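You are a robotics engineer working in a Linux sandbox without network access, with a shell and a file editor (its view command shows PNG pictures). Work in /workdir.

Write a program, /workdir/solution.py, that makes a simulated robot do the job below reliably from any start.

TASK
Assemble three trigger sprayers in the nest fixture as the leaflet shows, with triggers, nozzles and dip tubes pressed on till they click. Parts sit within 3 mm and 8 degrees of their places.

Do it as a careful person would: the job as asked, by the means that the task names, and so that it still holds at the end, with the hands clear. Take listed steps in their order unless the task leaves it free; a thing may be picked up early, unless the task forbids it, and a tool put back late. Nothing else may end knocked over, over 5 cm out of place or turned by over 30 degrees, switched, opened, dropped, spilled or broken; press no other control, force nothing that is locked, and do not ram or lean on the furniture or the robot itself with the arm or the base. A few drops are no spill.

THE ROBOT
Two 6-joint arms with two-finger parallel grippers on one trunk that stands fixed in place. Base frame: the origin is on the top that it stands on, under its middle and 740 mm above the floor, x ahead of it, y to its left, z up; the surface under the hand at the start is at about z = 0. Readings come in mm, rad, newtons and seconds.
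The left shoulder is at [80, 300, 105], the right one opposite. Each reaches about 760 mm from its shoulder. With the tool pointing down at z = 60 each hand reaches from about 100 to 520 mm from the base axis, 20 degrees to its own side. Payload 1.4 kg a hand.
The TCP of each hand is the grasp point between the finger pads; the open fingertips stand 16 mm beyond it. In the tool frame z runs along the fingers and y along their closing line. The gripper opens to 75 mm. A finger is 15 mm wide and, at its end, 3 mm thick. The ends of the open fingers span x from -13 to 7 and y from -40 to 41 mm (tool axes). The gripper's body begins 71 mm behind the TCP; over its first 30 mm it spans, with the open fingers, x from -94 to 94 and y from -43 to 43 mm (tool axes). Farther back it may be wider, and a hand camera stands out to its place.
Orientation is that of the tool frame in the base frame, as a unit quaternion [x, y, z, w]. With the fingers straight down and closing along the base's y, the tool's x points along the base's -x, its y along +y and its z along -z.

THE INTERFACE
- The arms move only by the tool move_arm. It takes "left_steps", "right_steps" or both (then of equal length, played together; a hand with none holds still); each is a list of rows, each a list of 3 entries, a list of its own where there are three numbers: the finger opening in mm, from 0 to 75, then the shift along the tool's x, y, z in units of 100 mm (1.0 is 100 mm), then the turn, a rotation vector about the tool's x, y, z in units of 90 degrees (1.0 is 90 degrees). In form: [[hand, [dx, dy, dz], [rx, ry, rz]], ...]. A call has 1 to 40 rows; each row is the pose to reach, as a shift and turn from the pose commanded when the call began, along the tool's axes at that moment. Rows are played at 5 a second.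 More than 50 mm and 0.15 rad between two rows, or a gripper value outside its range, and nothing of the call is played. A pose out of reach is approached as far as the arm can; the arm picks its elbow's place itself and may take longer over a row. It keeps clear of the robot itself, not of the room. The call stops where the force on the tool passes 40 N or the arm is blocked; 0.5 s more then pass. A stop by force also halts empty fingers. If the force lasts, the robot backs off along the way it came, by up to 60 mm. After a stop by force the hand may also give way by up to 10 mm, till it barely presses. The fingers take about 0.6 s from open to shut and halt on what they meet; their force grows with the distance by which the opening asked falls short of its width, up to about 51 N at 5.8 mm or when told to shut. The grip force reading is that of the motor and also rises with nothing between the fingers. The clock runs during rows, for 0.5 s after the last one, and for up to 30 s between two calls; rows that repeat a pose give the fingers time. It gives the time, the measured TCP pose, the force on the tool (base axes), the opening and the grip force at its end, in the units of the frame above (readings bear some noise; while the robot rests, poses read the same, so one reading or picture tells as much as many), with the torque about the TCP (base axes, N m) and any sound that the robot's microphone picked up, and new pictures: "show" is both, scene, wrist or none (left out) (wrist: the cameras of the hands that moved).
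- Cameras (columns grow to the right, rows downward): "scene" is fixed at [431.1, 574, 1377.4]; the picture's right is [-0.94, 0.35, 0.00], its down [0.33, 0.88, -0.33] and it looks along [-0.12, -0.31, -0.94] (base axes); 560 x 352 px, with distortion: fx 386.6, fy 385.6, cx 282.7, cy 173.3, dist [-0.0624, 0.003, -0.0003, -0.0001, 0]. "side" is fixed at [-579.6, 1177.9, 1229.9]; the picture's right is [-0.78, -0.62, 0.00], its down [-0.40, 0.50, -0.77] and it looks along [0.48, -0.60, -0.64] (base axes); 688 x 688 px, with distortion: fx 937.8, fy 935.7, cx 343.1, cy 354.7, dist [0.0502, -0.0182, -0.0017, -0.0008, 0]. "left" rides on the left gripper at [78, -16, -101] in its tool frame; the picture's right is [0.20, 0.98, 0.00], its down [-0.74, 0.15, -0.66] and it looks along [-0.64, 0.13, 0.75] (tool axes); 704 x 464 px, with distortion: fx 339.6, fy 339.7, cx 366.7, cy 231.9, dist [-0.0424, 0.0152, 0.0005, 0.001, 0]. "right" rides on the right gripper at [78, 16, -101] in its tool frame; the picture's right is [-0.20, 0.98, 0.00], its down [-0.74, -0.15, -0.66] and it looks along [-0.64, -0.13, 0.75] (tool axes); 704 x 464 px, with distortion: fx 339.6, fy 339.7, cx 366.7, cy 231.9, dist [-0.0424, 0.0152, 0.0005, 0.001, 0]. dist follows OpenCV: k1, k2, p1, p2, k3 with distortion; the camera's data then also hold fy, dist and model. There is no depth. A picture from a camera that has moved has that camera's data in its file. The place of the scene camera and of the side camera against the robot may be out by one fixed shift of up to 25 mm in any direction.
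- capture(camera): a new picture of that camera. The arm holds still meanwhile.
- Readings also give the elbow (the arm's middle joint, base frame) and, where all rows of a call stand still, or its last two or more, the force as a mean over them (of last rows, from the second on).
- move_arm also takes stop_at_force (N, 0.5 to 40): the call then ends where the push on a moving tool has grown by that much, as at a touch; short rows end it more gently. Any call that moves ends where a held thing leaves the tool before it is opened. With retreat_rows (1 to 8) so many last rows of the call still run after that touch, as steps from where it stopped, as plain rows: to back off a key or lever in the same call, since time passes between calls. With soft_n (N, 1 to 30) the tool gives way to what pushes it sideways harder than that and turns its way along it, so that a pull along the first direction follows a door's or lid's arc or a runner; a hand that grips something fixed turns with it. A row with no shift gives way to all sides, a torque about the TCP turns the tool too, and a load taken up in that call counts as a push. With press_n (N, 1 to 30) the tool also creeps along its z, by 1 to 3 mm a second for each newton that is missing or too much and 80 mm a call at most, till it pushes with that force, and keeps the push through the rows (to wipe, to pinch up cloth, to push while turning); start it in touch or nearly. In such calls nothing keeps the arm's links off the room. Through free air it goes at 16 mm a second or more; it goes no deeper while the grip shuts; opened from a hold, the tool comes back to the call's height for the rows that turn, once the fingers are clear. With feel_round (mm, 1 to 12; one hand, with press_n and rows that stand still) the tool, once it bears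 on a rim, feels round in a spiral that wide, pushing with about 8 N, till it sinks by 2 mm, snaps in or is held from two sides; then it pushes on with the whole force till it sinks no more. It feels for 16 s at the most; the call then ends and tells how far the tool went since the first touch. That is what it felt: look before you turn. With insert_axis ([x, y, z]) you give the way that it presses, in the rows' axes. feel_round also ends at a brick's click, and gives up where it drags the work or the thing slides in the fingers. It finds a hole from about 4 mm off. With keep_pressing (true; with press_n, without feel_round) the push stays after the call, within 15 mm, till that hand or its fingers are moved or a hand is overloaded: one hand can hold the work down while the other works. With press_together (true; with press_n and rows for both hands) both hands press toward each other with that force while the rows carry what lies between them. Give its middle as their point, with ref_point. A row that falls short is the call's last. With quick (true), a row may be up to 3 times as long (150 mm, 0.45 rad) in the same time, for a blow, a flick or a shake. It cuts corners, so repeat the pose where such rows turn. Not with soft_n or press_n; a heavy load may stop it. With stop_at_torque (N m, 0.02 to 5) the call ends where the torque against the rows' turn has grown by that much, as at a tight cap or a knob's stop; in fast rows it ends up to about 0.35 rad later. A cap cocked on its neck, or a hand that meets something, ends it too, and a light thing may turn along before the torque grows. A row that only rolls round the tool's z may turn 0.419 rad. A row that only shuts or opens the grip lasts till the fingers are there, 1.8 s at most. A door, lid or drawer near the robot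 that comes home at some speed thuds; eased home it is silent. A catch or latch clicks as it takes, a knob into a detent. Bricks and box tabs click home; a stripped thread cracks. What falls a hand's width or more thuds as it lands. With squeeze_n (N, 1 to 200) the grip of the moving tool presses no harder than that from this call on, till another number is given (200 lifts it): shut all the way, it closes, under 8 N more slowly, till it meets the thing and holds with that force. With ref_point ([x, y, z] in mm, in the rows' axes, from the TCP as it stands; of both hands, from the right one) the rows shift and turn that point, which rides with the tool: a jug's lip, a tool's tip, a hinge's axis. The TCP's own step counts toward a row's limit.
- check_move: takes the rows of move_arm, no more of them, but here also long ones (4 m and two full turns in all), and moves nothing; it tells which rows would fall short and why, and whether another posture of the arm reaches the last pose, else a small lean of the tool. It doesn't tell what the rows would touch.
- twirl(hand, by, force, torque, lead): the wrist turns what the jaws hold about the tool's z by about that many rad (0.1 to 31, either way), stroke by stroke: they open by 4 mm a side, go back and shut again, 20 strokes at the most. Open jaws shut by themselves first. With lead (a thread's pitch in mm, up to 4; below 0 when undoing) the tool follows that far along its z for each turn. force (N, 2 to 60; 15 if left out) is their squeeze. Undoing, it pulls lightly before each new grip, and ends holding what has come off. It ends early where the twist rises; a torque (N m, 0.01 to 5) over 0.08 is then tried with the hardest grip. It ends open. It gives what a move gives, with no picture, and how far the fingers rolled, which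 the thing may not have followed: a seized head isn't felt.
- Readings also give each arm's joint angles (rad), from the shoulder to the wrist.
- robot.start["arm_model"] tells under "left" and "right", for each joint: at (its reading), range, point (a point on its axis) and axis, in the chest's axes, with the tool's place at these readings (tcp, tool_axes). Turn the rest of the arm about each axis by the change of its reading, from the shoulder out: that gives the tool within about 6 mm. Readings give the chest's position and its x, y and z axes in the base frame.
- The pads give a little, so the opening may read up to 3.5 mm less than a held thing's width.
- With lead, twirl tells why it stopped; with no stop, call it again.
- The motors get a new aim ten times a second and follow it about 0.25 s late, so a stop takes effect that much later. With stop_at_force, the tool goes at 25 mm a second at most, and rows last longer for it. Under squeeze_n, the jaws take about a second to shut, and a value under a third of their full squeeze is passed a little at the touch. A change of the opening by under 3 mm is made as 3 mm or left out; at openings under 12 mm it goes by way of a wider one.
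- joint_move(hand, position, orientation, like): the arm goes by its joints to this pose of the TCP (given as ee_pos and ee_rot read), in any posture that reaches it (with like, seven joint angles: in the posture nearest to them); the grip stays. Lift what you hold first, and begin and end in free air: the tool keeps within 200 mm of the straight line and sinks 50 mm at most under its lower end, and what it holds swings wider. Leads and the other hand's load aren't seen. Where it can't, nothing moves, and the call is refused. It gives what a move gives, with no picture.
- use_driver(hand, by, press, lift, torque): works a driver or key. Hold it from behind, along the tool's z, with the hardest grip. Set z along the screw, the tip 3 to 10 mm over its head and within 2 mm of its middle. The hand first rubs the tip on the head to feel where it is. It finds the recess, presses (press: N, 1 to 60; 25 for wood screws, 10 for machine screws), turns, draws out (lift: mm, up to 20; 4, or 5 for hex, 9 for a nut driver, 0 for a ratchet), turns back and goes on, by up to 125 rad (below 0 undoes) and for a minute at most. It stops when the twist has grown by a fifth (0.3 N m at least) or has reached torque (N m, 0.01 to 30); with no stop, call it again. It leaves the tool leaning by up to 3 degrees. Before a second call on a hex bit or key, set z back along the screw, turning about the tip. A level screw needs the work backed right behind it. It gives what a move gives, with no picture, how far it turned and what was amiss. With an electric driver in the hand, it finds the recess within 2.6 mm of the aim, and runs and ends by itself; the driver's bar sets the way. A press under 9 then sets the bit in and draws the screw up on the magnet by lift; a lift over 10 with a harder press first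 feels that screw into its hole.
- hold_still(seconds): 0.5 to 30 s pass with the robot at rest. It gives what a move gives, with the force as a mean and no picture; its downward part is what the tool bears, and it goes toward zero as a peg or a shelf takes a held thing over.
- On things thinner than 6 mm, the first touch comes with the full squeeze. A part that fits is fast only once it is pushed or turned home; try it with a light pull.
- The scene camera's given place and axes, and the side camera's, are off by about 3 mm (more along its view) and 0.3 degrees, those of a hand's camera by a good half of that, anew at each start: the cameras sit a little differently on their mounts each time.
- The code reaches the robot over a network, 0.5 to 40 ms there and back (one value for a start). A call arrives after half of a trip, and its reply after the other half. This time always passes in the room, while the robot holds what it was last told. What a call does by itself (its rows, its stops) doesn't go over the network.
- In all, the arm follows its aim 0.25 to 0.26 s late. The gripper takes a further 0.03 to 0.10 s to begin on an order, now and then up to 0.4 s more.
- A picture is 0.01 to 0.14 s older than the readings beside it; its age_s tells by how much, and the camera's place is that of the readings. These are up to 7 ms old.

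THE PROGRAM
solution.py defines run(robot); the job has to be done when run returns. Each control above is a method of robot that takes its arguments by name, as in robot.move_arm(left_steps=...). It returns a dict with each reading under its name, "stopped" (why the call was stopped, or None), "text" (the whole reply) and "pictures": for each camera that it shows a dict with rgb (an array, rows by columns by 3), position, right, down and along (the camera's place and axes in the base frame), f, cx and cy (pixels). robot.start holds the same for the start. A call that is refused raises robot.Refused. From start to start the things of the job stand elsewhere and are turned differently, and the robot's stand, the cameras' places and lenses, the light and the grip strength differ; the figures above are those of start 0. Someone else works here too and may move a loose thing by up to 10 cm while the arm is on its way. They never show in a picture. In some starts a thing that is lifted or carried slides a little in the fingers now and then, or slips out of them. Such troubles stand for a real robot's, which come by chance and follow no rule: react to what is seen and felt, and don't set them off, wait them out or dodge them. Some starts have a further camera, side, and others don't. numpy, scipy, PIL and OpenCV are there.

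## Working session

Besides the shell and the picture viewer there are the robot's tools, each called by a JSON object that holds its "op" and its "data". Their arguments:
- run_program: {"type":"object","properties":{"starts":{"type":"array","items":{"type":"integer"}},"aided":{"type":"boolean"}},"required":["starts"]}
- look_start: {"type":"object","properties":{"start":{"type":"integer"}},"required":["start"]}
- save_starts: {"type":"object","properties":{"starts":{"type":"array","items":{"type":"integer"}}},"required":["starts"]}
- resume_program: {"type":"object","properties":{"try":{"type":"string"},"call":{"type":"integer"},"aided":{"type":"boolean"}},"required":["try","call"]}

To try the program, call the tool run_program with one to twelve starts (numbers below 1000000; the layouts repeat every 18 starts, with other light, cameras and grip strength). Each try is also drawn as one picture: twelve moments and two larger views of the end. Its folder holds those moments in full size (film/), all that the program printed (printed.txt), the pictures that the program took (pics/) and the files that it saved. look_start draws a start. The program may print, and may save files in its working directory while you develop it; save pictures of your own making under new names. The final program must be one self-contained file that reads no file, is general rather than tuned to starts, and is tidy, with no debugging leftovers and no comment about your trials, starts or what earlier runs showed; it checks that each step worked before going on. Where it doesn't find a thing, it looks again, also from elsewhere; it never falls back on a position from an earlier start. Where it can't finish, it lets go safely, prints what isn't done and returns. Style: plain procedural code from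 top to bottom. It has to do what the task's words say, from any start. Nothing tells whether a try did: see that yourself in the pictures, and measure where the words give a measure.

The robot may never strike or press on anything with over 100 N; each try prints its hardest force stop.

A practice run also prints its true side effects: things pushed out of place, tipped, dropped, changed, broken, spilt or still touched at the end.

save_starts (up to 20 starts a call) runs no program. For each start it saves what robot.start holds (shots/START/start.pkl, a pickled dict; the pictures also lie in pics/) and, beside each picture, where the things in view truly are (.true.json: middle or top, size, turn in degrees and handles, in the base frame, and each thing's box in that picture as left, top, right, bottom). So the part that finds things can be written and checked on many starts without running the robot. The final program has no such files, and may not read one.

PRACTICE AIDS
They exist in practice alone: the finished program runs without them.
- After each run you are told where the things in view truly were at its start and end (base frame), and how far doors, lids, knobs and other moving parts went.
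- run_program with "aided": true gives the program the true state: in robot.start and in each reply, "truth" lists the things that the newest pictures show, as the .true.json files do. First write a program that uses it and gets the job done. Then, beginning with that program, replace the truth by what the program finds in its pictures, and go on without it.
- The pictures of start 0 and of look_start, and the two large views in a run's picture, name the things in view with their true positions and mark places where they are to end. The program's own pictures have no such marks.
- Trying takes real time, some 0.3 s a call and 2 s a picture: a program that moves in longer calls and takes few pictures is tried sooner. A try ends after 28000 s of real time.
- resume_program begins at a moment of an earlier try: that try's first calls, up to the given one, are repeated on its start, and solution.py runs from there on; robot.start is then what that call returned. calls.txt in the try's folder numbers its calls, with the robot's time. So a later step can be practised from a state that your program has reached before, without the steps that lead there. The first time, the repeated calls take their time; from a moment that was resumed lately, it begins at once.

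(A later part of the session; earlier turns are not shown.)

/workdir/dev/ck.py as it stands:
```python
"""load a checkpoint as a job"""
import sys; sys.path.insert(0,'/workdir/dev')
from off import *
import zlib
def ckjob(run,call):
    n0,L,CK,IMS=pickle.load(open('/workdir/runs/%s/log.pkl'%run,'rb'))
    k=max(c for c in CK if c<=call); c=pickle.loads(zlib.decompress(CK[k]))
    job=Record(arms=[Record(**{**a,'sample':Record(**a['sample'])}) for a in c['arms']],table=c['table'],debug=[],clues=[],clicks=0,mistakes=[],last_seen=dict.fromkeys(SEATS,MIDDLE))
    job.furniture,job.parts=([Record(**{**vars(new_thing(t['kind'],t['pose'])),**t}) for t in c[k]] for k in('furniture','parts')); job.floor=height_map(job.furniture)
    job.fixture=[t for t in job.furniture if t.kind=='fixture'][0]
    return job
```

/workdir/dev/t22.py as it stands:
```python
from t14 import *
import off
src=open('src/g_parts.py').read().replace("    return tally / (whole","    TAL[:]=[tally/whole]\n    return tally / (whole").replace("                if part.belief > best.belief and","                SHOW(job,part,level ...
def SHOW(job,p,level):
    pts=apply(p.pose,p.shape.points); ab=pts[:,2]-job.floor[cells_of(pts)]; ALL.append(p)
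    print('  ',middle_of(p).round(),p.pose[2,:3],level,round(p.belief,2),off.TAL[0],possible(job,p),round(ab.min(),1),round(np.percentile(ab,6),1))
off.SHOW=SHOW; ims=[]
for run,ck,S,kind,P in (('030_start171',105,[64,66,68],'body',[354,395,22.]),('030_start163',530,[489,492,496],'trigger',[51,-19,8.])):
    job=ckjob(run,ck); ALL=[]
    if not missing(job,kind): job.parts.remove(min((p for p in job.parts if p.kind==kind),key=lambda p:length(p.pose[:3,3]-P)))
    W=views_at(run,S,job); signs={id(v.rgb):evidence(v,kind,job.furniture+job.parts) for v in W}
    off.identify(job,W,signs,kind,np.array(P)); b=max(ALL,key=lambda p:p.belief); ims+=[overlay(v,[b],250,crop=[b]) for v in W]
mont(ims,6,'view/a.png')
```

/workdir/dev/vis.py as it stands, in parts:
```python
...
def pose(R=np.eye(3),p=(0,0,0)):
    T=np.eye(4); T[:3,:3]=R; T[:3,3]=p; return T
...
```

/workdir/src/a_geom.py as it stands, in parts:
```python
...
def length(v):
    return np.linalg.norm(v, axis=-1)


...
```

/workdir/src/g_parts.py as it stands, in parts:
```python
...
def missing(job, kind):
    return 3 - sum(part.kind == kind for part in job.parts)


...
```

```bash
cd /workdir; cat src/j_act.py src/k_run.py
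```

```text
# ---------------------------------------------------------------- close looks

STEPS = np.kron(np.eye(6), [[1], [-1]])     # both ways along each axis, then about each
SLIDES = np.outer([3, -2.5, 6], STEPS[4])
OVER = shift(z=20) @ turn(X, np.pi)         # turns a piston end for end
TUMBLES = (shift(z=8) @ np.vstack([turn(Y, np.array([90, 180, 270]) * DEG),     # of a nozzle
                                   turn(X, np.array([90, 270]) * DEG)]) @ shift(z=-8))
POCKET_PLAY = np.array([1.4, 1.4, 0, 0, 0, 2 * DEG])


def stirred(pose, frame, steps):
    """The pose as moved by each step, which is given along and about the frame's axes."""
    return frame @ nudge(np.eye(4), steps) @ inv(frame) @ pose


def refine(job, views, thing, start, sigmas, steps=(), frame=None, by_colour=False):
    """The thing as fitted about a start, or about a step from it if that fits badly.

    The sigmas say how freely it may move along and about the axes of the frame.
    """
    rigid = [Record(**{**vars(view), "firm": view.firm * 1e4}) for view in views]
    load = views[0].arm.load
    if load:
        load.pose = views[0].pose @ inv(views[0].arm.mount) @ load.held
    others = [t for t in [*job.furniture, *job.parts, load] if t and t is not thing]
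    frame = shift(*start[:3, 3]) if frame is None else frame
    slack = gap(stirred(start, frame, np.diag(sigmas)), start)
    best = Record(share=-1)
    for step in [np.zeros(6), *steps]:
        trial = new_thing(thing.kind, stirred(start, frame, step))
        trial.firm, trial.by_colour = np.linalg.inv(slack.T @ slack), by_colour
        adjust(rigid, [trial], (7, 5, 3.5, 2.5, 2), others, steady=True)
        share, count = edge_share(views, trial, others)
        trial.share = share * count / (count + 3)
        if trial.share > best.share + 0.03 + 0.025 * length(step):
            best = trial
        if best.share > 0.55:
            break
    note("refine", thing.kind, best.share, count, gap(best.pose, start) / spread(1, DEG))
    job.debug.append((views[-1], best, others))
    return best


def true_up(job, view, place):
    """Correct the view and the arm's model by where the furniture next to a place shows."""
    arm = view.arm
    marks = [thing for thing in job.furniture if thing.kind in FURNITURE[1:]]
    far = [length(apply(mark.pose, mark.shape.points) - place).min() for mark in marks]
    if min(far) < 70:
        mark = marks[np.argmin(far)]
        fitted = refine(job, [view], mark, mark.pose, spread(1.2, 0.004), 2.5 * STEPS[:6])
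        if fitted.share > 0.4:
            error = mark.pose @ inv(fitted.pose)
            arm.base, view.pose = error @ arm.base, error @ view.pose


def forget(job, part, views=()):
    """Strike a part off, to be looked for round where it seemed to be and where it surely was."""
    job.parts = [other for other in job.parts if other is not part]
    place = middle_of(part) * [1, 1, 0]
    if part.belief > SURE:
        job.last_seen[part.kind] = place
    else:
        job.mistakes.append(place)
    job.clues.append((part.kind, [place, job.last_seen[part.kind]], 130, views))
    note("FORGET", part.kind, place, part.belief)


def wrong_way_round(view, piston):
    """Whether the piston's near end lacks the dark dot that it should have, or the reverse."""
    end_on = unit((inv(piston.pose) @ view.pose)[:3, 3] - piston.shape.middle)[Z]
    middles = np.mgrid[-3:3.1:0.5, -3:3.1:0.5, 0:1].reshape(3, -1, 1).transpose(1, 2, 0)
    grey = view.rgb.astype(np.float32).mean(2)
    dot, rim = (cv2.remap(grey, pixels(view, apply(piston.pose, middles + ring(
        0, 0, 20 * (end_on > 0), radius, count=12))).astype(np.float32), None, cv2.INTER_LINEAR)
                for radius in (0.8, 3.1))
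    darkest = (dot.mean(1) / (np.percentile(rim, 10, axis=1) + 1)).min()
    note("dot", end_on, darkest)
    return darkest > 0.85 if end_on > 0.4 else darkest < 0.75 and end_on < -0.3


def confirm(job, views, part):
    """Bring a loose part's pose up to date, or forget it if it is no longer there."""
    loose = (1.5, 1.5, 0.1, 0.004, 0.004, 0.1) if part.level else (2, 2, 3, 0.08, 0.08, 0.1)
    steps = 2.5 * STEPS[:4] if part.level else 3.5 * STEPS[5::-1]
    others = job.furniture + [other for other in job.parts if other is not part]
    fitted = refine(job, views, part, part.pose, loose, steps,
                    by_colour=part.kind in VIOLET or job.floor[cells_of(part.pose[:3, 3])] == 0)
    fitted.belief = belief(views, fitted, others)
    note("belief", fitted.belief)
    for pose in fitted.pose @ TUMBLES if part.kind == "nozzle" and fitted.belief < 0.7 else ():
        rival = refine(job, views, part, pose, np.add(loose, 0.3 * STEPS[4]), by_colour=True)
        rival.belief = belief(views, rival, others) - 0.05
        if rival.belief > fitted.belief:
            note("FLIPPED", rival.belief)
            fitted = rival
    if fitted.belief < (0.2 if part.kind == "piston" else 0.33):
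        forget(job, part, views)
        return False
    part.pose = fitted.pose
    if part.kind == "piston" and wrong_way_round(views[-1], part):
        note("FLIPPED")
        part.pose = part.pose @ OVER
    return True


def check_load(job, view, fresh=False):
    """See how the part sits in the fingers.

    One picture tells no depth: a part that was just taken is fitted across the line of
    sight, and later on by how it would slide and tilt under its weight.
    """
    load, tool = view.arm.load, view.pose @ inv(view.arm.mount)
    pads = tool @ shift(z=TIP - 3)
    way = np.cross((pads - view.pose)[:3, 3], tool[:3, Y]) if fresh else np.array([0, 0, -1])
    frame = pads @ turn(Y, np.arctan2(way @ tool[:3, X], way @ tool[:3, Z]))
    fitted = refine(job, [view], load, tool @ load.taken, (0.15, 0.3, 1.0, 0.015, 0.02, 0.015),
                    2 * STEPS[4:6] if fresh else SLIDES, frame)
    far = fitted.share < 0.35 and load.kind == "body"   # it alone can slide far and stay held
    if far:
        fitted = refine(job, [view], load, shift(z=-11) @ tool @ load.taken,
                        (2, 0.3, 2, 0.015, 0.03, 0.015), 1.5 * SLIDES, frame)
    note("held", load.kind, fitted.share, gap(inv(tool) @ fitted.pose, load.taken) / spread(1, DEG))
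    if fitted.share > 0.35:
        load.held = inv(tool) @ fitted.pose
        load.taken = load.held if fresh or far else load.taken


def check_body(job, view, nest):
    """Bring a body's place in its pocket up to date, with what sits on it. It gives the fit."""
    body, home = seated(job, "body", nest), seat_pose(job, "body", nest)
    fitted = refine(job, [view], body, home, (0.8, 0.8, 0.1, 0.002, 0.002, 0.015), 2 * STEPS[:4])
    if fitted.share > 0.3:
        body.pose = nudge(home, np.clip(gap(fitted.pose, home), -POCKET_PLAY, POCKET_PLAY))
        for part in job.parts:
            if part.nest == nest and part is not body:
                part.pose = seat_pose(job, part.kind, nest)
    return fitted


def viewpoint(job, arm, tool, rise):
    """Joint angles near a hand pose but higher up, from which the camera looks down on it."""
    place = apply(tool, [(0, 0, TIP - 3)])[0]
    outward = unit((place - [60, 300 * arm.side, 0]) * [1, 1, 0])
    steps = np.array([(pull, less, lean) for pull in (-25, 0, 25, 50, 90)
                      for less in (-25, 0, 15, 30, 50) for lean in (-35, -20, -10, 0, 10, 20, 35)])
    pull, less, lean = steps.T[..., None]
    poses = nudge(tool, np.hstack([(rise - less) * unit([0, 0, 1] - tool[:3, Z]) - pull * outward,
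                                   lean * DEG * np.cross(outward, [0, 0, 1])]))
    q, cameras = reach(arm, poses), poses @ arm.mount
    spots = project(arm.sample, apply(inv(cameras), [place])[:, 0]) / arm.sample.size
    slack = leeway(arm, q)
    room = headroom(obstacles(job), arm, q, 75)[:, 2]
    return q[np.argmin(np.abs(steps) @ [0.4, 1, 1] + 30 * np.maximum(8 - room, 0)
                       + 2000 * length(spots - spots.clip(0.13, (0.87, 0.68)))
                       + 300 * np.maximum(0.75 - unit(cameras[:, :3, 3] - place)[:, Z], 0)
                       + 1e5 * np.maximum(0.04 - slack, 0))]


# ---------------------------------------------------------------- handling

FLEX = 0.16                     # mm by which each newton lifts the hand, unseen by the readings
PROBES = [(0, 0), (0.6, 0), (1.6, 0), (-1.2, 0), (0, 1.3), (0, -1.3)]


def holding(job, arm):
    """Whether the load is still between the fingers. If it has gone, it is to be looked for."""
    if arm.load and job.reply["stopped"]:
        set_fingers(job, arm, 0, 4)
    if arm.load and arm.width < arm.load.width - 5.5:
        arm.load.pose = hand_now(arm) @ arm.load.held
        forget(job, arm.load)
        arm.load = None
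    return bool(arm.load)


def let_go(job, arm):
    """Open the fingers and leave the load where it is."""
    part, arm.load = arm.load, None
    part.pose = hand_now(arm) @ part.held
    job.parts.append(part)
    set_fingers(job, arm, part.width + PLAY)


def back_off(job, arm, far):
    now = hand_now(arm)
    for share in (1, 0.7, 0.4):
        goal = moved(now, share * far * way_out(now))
        if leeway(arm, reach(arm, goal)) > -0.05:
            return glide(job, arm, goal, 10, 0)
    return False


def shut(job, arm, tool, width):
    """Shut the fingers gently, holding a pose. False unless they meet something of that width."""
    aim = read_joints(arm, stretch(arm, tool), arm.way)
    for arm.opening, rows in ((width + 6.5, 1), (width + 3.2, 1), (0, 3)):
        play(job, arm, [aim] * rows)
    return -4.5 < arm.width - width < 2.5


def grasp(job, arm, part):
    """From just above its grip, close in on the part by sight and shut the fingers on it."""
    tilt = 0.004 if part.level else 0.03
    fitted = refine(job, [look(job, arm)], part, part.pose, (0.5, 0.5, 0.5, tilt, tilt, 0.04),
                    2 * STEPS[:4])
    tool, meant = fitted.pose @ part.grip, inv(part.grip)
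    if fitted.share > 0.35 and glide(job, arm, tool, CREEP) and shut(job, arm, tool, part.width):
        off = 0.5 * gap(inv(hand_now(arm)) @ fitted.pose, meant)
        note("grip", part.kind, off / spread(1, DEG), arm.width, part.width, arm.force)
        part.held = part.taken = nudge(meant, off * [1, 0, 1, 0, 1, 0])
        part.belief = 1.0
        arm.load, job.parts = part, [other for other in job.parts if other is not part]
        check_load(job, look(job, arm), True)
    else:
        note("no grip", fitted.share, arm.width, part.width)
        set_fingers(job, arm, max(arm.opening, part.width + PLAY))


def widest_opening(job, arm, part, tool):
    """How far there is room to open the fingers round the part."""
    openings = np.minimum(part.width + PLAY + np.array([-3, 0, 5, 10, 15]), 75)
    q = np.array([stretch(arm, tool)] * 4)
    room = headroom(obstacles(job, part), arm, q, openings[1:])[range(4), [1, 2, 2, 2]]
    elbows = elbow_room(arm, links(arm, q - arm.error[:6]), openings[1:])
    return openings[np.cumprod((room > 0.6) & (elbows > 12)).sum()]


def inspect(job, plan):
    """Look at the part from near its grip. False if it has gone, or has to be planned anew."""
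    arm, part = plan.arm, plan.part
    part.pose, part.grip, part.width = part.pose @ plan.alike, plan.grip, plan.width
    planned = part.pose @ part.grip
    set_error(arm, arm.error)
    views = []
    for swivel in (0,) if part.level else (-arm.side * np.sign(stretch(arm, planned)[5]), 0):
        travel(job, arm, viewpoint(job, arm, nudge(planned, swivel * STEPS[10]), 75), 75)
        views.append(look(job, arm))
        true_up(job, views[-1], part.pose[:3, 3])
    if not confirm(job, views, part):
        arm.failures.append((planned, 2))
        return False
    return length(gap(part.pose @ part.grip, planned) / spread(4, 0.1)) < 1


def pick(job, arm, part):
    """Take the part by its planned grip. It gives whether the hand then holds it."""
    tool = part.pose @ part.grip
    near = (travel(job, arm, stretch(arm, moved(tool, 28 * way_out(tool))),
                   widest_opening(job, arm, part, tool))
            and arrive(job, arm, moved(tool, 6 * way_out(tool)), 3))
    if near:
        grasp(job, arm, part)
    if not arm.load:
        arm.failures.append((tool, 5 if near else 25))
        note("FAILED PICK", near)
        part.belief -= 0.1
        if part.belief < 0.25:
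            forget(job, part)
    back_off(job, arm, 28)
    return holding(job, arm)


def sweep(job, arm, part, stroke):
    """Push the part along with the fingertips, and have it looked for where that leaves it."""
    tool = part.pose @ part.grip
    if travel(job, arm, stretch(arm, shift(z=28) @ tool), NARROW) and arrive(job, arm, tool, 3):
        feed(job, arm, moved(tool, stroke), unit(stroke), length(stroke), 0)
        part.pose = hand_now(arm) @ inv(part.grip)
    arm.failures.append((tool, 25))
    back_off(job, arm, 28)
    forget(job, part)


def set_down(job, arm, put):
    """Put the load down on the table. If the hand doesn't get there, it keeps the load."""
    part = arm.load
    if travel(job, arm, stretch(arm, shift(z=25) @ put.tool)) and holding(job, arm):
        check_load(job, look(job, arm))
        lowest = apply(put.tool @ part.held, part.shape.corners)[:, Z].min()
        feed(job, arm, shift(z=max(0.5 - lowest, -0.5)) @ put.tool, np.array([0, 0, -1]), 7, 0)
        if holding(job, arm):
            let_go(job, arm)
            middles = apply(np.array([part.pose, put.part]), [part.shape.middle])[:, 0]
            part.pose, part.level = moved(put.part, (middles[0] - middles[1]) * [1, 1, 0]), True
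        back_off(job, arm, 28)
    arm.failures.append((put.tool, 25 if arm.load else 2))


def put_aside(job, arm):
    """Set the load down wherever that is easiest, if need be tilted as it is."""
    part, puts, maps = arm.load, PUTS[arm.load.kind], obstacles(job)
    as_it_is = hand_now(arm) @ part.held
    corners = apply(as_it_is, part.shape.corners)
    as_it_is = shift(*-corners.mean(0)[:2], -corners[:, Z].min()) @ as_it_is
    places = free_places(job, maps, part.kind) @ np.array([*puts.poses, as_it_is])[:, None]
    tools, ends = shift(z=1) @ places @ part.grip, [*puts.ends, -1]
    costs = hand_costs(maps, arm, tools.reshape(-1, 4, 4), [part.width + PLAY],
                       [np.array([0, 0, 30])]).reshape(tools.shape[:2])
    costs[1:] += 12
    costs[-1] += 20
    for k in np.argsort(costs, None)[:3]:
        i, j = np.unravel_index(k, costs.shape)
        if holding(job, arm) and costs[i, j] < np.inf:
            set_down(job, arm, Record(part=places[ends[i], j], tool=tools[i, j]))
    if holding(job, arm):
        now = hand_now(arm)
        feed(job, arm, shift(z=TIP - now[Z, 3]) @ now, np.array([0, 0, -1]), now[Z, 3] - TIP, 0)
        let_go(job, arm)
        back_off(job, arm, 40)
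        forget(job, part)


def shortfall(arm, goal, way):
    """How far the hand truly stands short of a pose."""
    return (gap(goal, hand_now(arm))[:3] - [0, 0, FLEX * max(arm.force[Z], 0)]) @ way


def feed(job, arm, goal, way, start, end):
    """Step toward a hand pose, from and to so far short of it, till something resists."""
    for short in np.linspace(start, end, int(abs(start - end) / 3.5) + 2):
        if not glide(job, arm, moved(goal, -short * way), CREEP) or arm.force @ way < -7:
            break
        note("in", short, gap(hand_now(arm), goal)[:3], arm.force)


def lean_on(job, arm, way, force):
    """Push harder by so many newtons, bending each soft joint by what that force needs."""
    q = true_joints(arm)
    J = jacobian(arm, q, apply(tool_at(arm, q), [(0, 0, TIP - 3)])[0])
    ahead = J[:3].T @ way / STIFFNESS + np.linalg.solve(J, [0, 0, FLEX * way[Z], 0, 0, 0])
    return play(job, arm, joints_for(arm, arm.aim) + np.outer([1, 2, 3, 3, 3], force * ahead / 3))


def press(job, arm, way):
    """Push harder and harder, then ease off to a light touch. It gives whether it clicked."""
    for _ in range(8):
        if job.clicks > 0 or arm.force @ way < -27 or not lean_on(job, arm, way, 5):
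            break
        note("press", arm.force, job.clicks)
    clicked = job.clicks > 0
    for _ in range(3):
        if arm.force @ way < -6 and not job.reply["stopped"]:
            lean_on(job, arm, way, max(arm.force @ way + 4, -10))
            note("ease", arm.force, job.clicks)
    return clicked


def drive_home(job, arm, goal, way):
    """Press the load on. If the fingers meet the work before it clicks, take it farther back."""
    part = arm.load
    stays = press(job, arm, way) or part.kind != "tube"
    if stays and job.clicks < 1 and holding(job, arm):
        note("REGRIP", shortfall(arm, goal, way))
        before = moved(goal, -shortfall(arm, goal, way) * way)
        goal = moved(before, -2.5 * way - [0, 0, 1.2 * length(way[:2])])
        part.held = part.taken = inv(goal) @ before @ part.held
        set_fingers(job, arm, part.width + PLAY)
        glide(job, arm, goal, CREEP)
        if shut(job, arm, goal, part.width):
            press(job, arm, way)


def choose_seat(job, arm, nests):
    """The nest that suits the load best and the turn to give it there; None if none does."""
    part = arm.load
    costs = seat_costs(job, obstacles(job), arm, part.kind, nests,
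                       grip_table([(part.grip, part.width, 0)]))
    i, j, _ = np.unravel_index(costs.argmin(), costs.shape)
    if np.isinf(costs.min()):
        return None
    return Record(nest=nests[i], alike=SYMMETRY[part.kind][j])


def line_up(job, arm, choice, way):
    """Bring the load before its seat by sight. It gives the hand's pose for seating it, or None."""
    part, entry = arm.load, SEATS[arm.load.kind].entry
    goal = seat_pose(job, part.kind, choice.nest) @ choice.alike @ inv(part.held)
    moving = travel(job, arm, stretch(arm, moved(goal, -(entry + 13) * way)))
    for short in (entry + 6, None):
        if not holding(job, arm):
            return None
        if not moving:
            arm.failures.append((goal, 25))
            return None
        view = look(job, arm)
        check_load(job, view)
        true_up(job, view, goal[:3, 3] * [1, 1, 0.5])
        if part.kind != "body":
            check_body(job, view, choice.nest)
        if length(gap(inv(part.held), part.grip) / spread(3.5, 8 * DEG)) > 1:
            part.grip, part.taken = inv(part.held), part.held
            note("SLID")
            if not choose_seat(job, arm, [choice.nest]):
                return None
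        goal = seat_pose(job, part.kind, choice.nest) @ choice.alike @ inv(part.held)
        moving = short and arrive(job, arm, moved(goal, -short * way), 6)
    return goal


def insert(job, arm, nests):
    """Seat the load and let go of it. If it won't go in, it stays in the hand."""
    part, seat = arm.load, SEATS[arm.load.kind]
    way, choice = job.fixture.pose[:3, :3] @ seat.way, choose_seat(job, arm, nests)
    set_error(arm, arm.error)
    job.clicks = 0
    for probe in PROBES if choice else ():
        goal = line_up(job, arm, choice, way)
        if goal is None:
            return
        across = unit(np.cross(way, goal[:3, :3] @ arm.mount[:3, 3]))
        goal = moved(goal, probe @ np.array([np.cross(across, way), across]))
        feed(job, arm, goal, way, seat.entry + 2.5, seat.spare)
        if seat.guided < shortfall(arm, goal, way) < seat.guided + 2:
            note("WEDGED", shortfall(arm, goal, way))
            lean_on(job, arm, way, 5)
        astray = length(np.cross(gap(hand_now(arm), goal)[:3], way)) > 4.5
        guided = shortfall(arm, goal, way) < seat.guided and not astray
        note("FED", part.kind, probe, shortfall(arm, goal, way), arm.force)
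        if guided and seat.clicks:
            drive_home(job, arm, goal, way)
        if holding(job, arm) and (job.clicks > 0 if seat.clicks else guided):
            let_go(job, arm)
            part.nest, part.level = choice.nest, False
            part.pose = seat_pose(job, part.kind, choice.nest)
        if not arm.load:
            glide(job, arm, moved(hand_now(arm), -5 * way), 6, 0)
            back_off(job, arm, 22)
            return
        note("RETRY")
        glide(job, arm, moved(goal, -(seat.entry + 13 + 5 * guided) * way), 8)
        if guided:
            break
    arm.failures += [(goal, 5)] if choice else []


def check_seated(job, arm, part):
    """Look at a part that was just let go in its seat, and count it loose again if it isn't."""
    set_fingers(job, arm, 60)
    view, body = look(job, arm), seated(job, "body", part.nest)
    true_up(job, view, body.pose[:3, 3])
    snug = check_body(job, view, part.nest)
    free = refine(job, [view], body, body.pose, (1.5, 1.5, 1.5, 0.05, 0.05, 0.05), 4 * STEPS[:5])
    off = length(gap(free.pose, body.pose) / spread(3, 6 * DEG))
    note("body", snug.share, free.share, off)
    if snug.share < 0.3 or (free.share > snug.share + 0.15 and off > 1):
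        note("BODY OFF")
        if part is body:
            part.nest, part.pose = None, free.pose
    if part is not body:
        sigmas = [*(0.3 + 1.5 * np.abs(SEATS[part.kind].way)), 0.02, 0.02, 0.03]
        fitted = refine(job, [view], part, part.pose, sigmas)
        note("result", part.kind, fitted.share, gap(fitted.pose, part.pose) / spread(1, DEG))
        if job.clicks < 1 if SEATS[part.kind].clicks else fitted.share < 0.35:
            forget(job, part, [view])
        elif part.kind == "piston" and wrong_way_round(view, fitted):
            note("UPSIDE DOWN")
            part.nest, part.pose = None, part.pose @ OVER


# ---------------------------------------------------------------- the job

def open_nests(job, kind):
    """The nests that have all the earlier parts and lack this one."""
    stage = list(SEATS).index(kind)
    return [nest for nest in range(3) if sum(part.nest == nest for part in job.parts) == stage]


def on_fixture(job, part):
    x, y, _ = apply(inv(job.fixture.pose) @ part.pose, [part.shape.middle])[0]
    return abs(x) < 50 and abs(y) < 120


def neighbours(job, things, far):
    """The loose parts that lie near the things and weren't moved away before, nearest first."""
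    points = np.vstack([apply(thing.pose, thing.shape.points) for thing in things])
    loose = [part for part in job.parts if part.nest is None and not part.cleared]
    gaps = [length(points - middle_of(part)).min() for part in loose]
    return [loose[k] for k in np.argsort(gaps) if gaps[k] < far]


def clear_nests(job):
    """A plan for moving away a loose part that the bodies would cover or shut in, if there is one."""
    bodies = height_map([new_thing("body", seat_pose(job, "body", nest)) for nest in range(3)])
    later = Record(**{**vars(job), "floor": np.maximum(job.floor, bodies)})
    bodies = cv2.dilate(bodies, None, iterations=3)
    for part in neighbours(job, [job.fixture], 110):
        plan = plan_removal(job, part)
        covered = bodies[cells_of(apply(part.pose, part.shape.points))].any()
        if (np.inf if covered else plan_removal(later, part).cost) > plan.cost + 10:
            note("MAKE ROOM", part.kind, part.pose[:3, 3], covered)
            return plan
    return None


def next_move(job, loose, nests):
    """A plan for the easiest of the parts or, if none can be had, for making room round them."""
    plan = min((plan_moves(job, part, nests) for part in loose),
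               key=lambda plan: plan.cost - 100 * on_fixture(job, plan.part))
    if TRANSFER < plan.take < np.inf and not plan.part.cleared:
        removal = plan_removal(job, plan.part)
        if removal.take + TRANSFER * (not plan.put) + 2 < plan.take:
            note("MAKE ROOM own", plan.take, removal.take)
            return removal
    for part in neighbours(job, [*loose, job.fixture], 70):
        if np.isinf(plan.cost):
            plan = plan_removal(job, part)
            note("MAKE ROOM", part.kind, part.pose[:3, 3], plan.cost)
    for part in loose:
        if np.isinf(plan.cost):
            plan = plan_sweep(job, part)
            note("SWEEP", part.kind, plan.cost, plan.stroke)
    return plan


def carry_out(job, plan):
    arm, part = plan.arm, plan.part
    if not inspect(job, plan):
        return
    if plan.stroke is not None:
        sweep(job, arm, part, plan.stroke)
        return
    if not pick(job, arm, part):
        return
    if plan.put:
        set_down(job, arm, plan.put)
    elif plan.nests:
        insert(job, arm, plan.nests)
    if holding(job, arm):
        note("PUT ASIDE")
        put_aside(job, arm)
        part.cleared = True
    elif part.nest is not None:
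        check_seated(job, arm, part)


def assemble(job, kind):
    """Fit a part of this kind in each nest. Where none can be had, look anew and ever wider."""
    widths = [500, 250, 130]
    for _ in range(40):
        while job.clues:
            search(job, *job.clues.pop())
        note("checkpoint", job)
        nests = open_nests(job, kind)
        loose = [part for part in job.parts if part.kind == kind and part.nest is None]
        plan = Record(cost=np.inf)
        if nests and loose:
            plan = (kind == "body" and clear_nests(job)) or next_move(job, loose, nests)
            note("PLAN", plan.part.kind, plan.part.pose[:3, 3], plan.arm.name, plan.cost, bool(plan.put))
        if plan.cost < np.inf:
            carry_out(job, plan)
        elif nests and widths:
            job.clues.append((kind, [job.last_seen[kind]], widths.pop(), ()))
            for part in loose:
                forget(job, part)
        else:
            return


def run(robot):
    job = Record(robot=robot, reply=robot.start, clicks=0, debug=[],
                 furniture=[new_thing("stand", np.eye(4))], parts=[],
                 clues=[], mistakes=[], last_seen=dict.fromkeys(SEATS, MIDDLE),
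                 arms=[new_arm("left", 1, robot.start), new_arm("right", -1, robot.start)])
    job.floor = height_map(job.furniture)
    survey(job)
    job.fixture = next((thing for thing in job.furniture if thing.kind == "fixture"), None)
    for kind in SEATS if job.fixture else ():
        assemble(job, kind)
    for arm in job.arms:
        park(job, arm)
    for nest in range(3):
        lacking = [kind for kind in SEATS if not seated(job, kind, nest)]
        if lacking:
            print(f"Not done: the sprayer in nest {nest + 1} lacks its {', '.join(lacking)}.")
```

```bash
cd /workdir; python3 - <<'E'
s=open('dev/t22.py').read()
s=s.replace("if not missing(job,kind): job.parts.remove(min((p for p in job.parts if p.kind==kind),key=lambda p:length(p.pose[:3,3]-P)))",
"if not missing(job,kind):\n        g=min((p for p in job.parts if p.kind==kind),key=lambda p:length(p.pose[:3,3]-P)); job.parts=[p for p in job.parts if p is not g]")
open('dev/t22.py','w').write(s)
E
cat dev/t14.py | head -30; OMP_NUM_THREADS=1 PYTHONPATH=dev python3 dev/t22.py
```

```text
from ck import *
def views_at(run,calls,job):
    n0,L,CK,IMS=pickle.load(open('runs/%s/log.pkl'%run,'rb'))
    caps=[i+1 for i,(n,k,r) in enumerate(L) if r.get('pictures')]
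    files=sorted((f for f in glob.glob('runs/'+run+'/pics/*.png') if not os.path.basename(f).startswith('000') and 'scene' not in f),key=lambda f:int(os.path.basename(f).split('_')[0]))[-len(caps):]
    V=[]
    for c in calls:
        if c not in caps: continue
        r=L[c-1][2]; cam=list(r['pictures'])[0]; a=job.arms[cam=='right']; take_readings(a,r); a.load=None
        V.append(new_view(a,{**r['pictures'][cam],'rgb':cv2.imread(files[caps.index(c)])[:,:,::-1].copy()})); V[-1].call=c
    return V
if __name__=='__main__':
    job=ckjob('027_start147',232); job.parts=[p for p in job.parts if p.kind!='piston' or p.nest is not None]
    V=views_at('027_start147',[232,279],job); ims=[]
    for v in V:
        e=evidence(v,'piston',job.furniture+job.parts)
        ims+=[v.rgb[::-1,::-1].copy(),np.dstack([((e+1)*127).astype(np.uint8)]*3)[::-1,::-1].copy()]
    mont(ims,2,'view/a.png')Traceback (most recent call last):
  File "/workdir/dev/t22.py", line 1, in <module>
    from t14 import *
  File "/workdir/dev/t14.py", line 1, in <module>
    from ck import *
  File "/workdir/dev/ck.py", line 3, in <module>
    from off import *
  File "/workdir/dev/off.py", line 3, in <module>
    for f in sorted(glob.glob('/workdir/src/*.py')): exec(compile(open(f).read(),f,'exec'))
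                                                     ~~~~^^^^^^^^^^^^^^^^^^^^^^^^^^^^^^^^^^
  File "/workdir/src/a_geom.py", line 11, in <module>
    import cv2
ModuleNotFoundError: No module named 'cv2'
```

```bash
cd /workdir; echo "PP=$PYTHONPATH"; OMP_NUM_THREADS=1 python3 dev/t22.py
```

```text
   [351. 394.  33.] [0.46 0.   0.89] True -0.39 [0.2  0.02 0.29 0.33] True -0.8 3.3
   [352. 394.  35.] [0.45 0.02 0.89] False -0.43 [0.21 0.02 0.29 0.33] False 2.9 5.9
   [345. 397.  35.] [-0. -0.  1.] True -0.68 [0.19 0.06 0.35 0.51] True -6.0 0.4
   [345. 397.  32.] [-0.04 -0.02  1.  ] False -0.79 [0.18 0.05 0.37 0.54] False -10.6 -3.3
   [348. 396.  31.] [-1. -0.  0.] True -0.7 [0.16 0.04 0.44 0.43] True -6.2 2.8
   [348. 396.  29.] [-1.   -0.01 -0.03] False -0.76 [0.16 0.04 0.46 0.43] True -8.1 0.9
   [349. 393.  32.] [-1.  0.  0.] True -0.72 [0.18 0.03 0.43 0.49] True -5.9 1.7
   [350. 393.  32.] [-1.   -0.    0.01] False -0.78 [0.17 0.03 0.43 0.48] True -6.2 1.7
   [56.  2.  7.] [0.55 0.   0.83] True 0.71 [0.79 0.03 0.   0.09] False -37.9 -36.2
   [57.  2.  9.] [0.54 0.   0.84] False 0.66 [0.81 0.04 0.   0.1 ] False -35.9 -34.1
   [57.  1.  8.] [ 0. -1.  0.] True -0.27 [0.22 0.04 0.14 0.36] True -0.1 -0.1
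   [55. -0.  5.] [ 0.06 -1.   -0.05] False -0.3 [0.24 0.03 0.15 0.36] False -5.6 -4.7
   [55. -1.  6.] [-0.27 -0.   -0.96] True -0.16 [0.26 0.05 0.08 0.34] False -38.0 -33.7
   [55. -1.  5.] [-0.29  0.02 -0.96] False -0.15 [0.31 0.04 0.08 0.34] False -38.3 -34.5
   [57. -1. 13.] [-0.  0.  1.] True -0.49 [0.25 0.21 0.17 0.4 ] False -38.0 -37.2
   [59.  0. 16.] [-0.08  0.07  0.99] False -0.4 [0.32 0.25 0.18 0.28] False -36.7 -24.2
```

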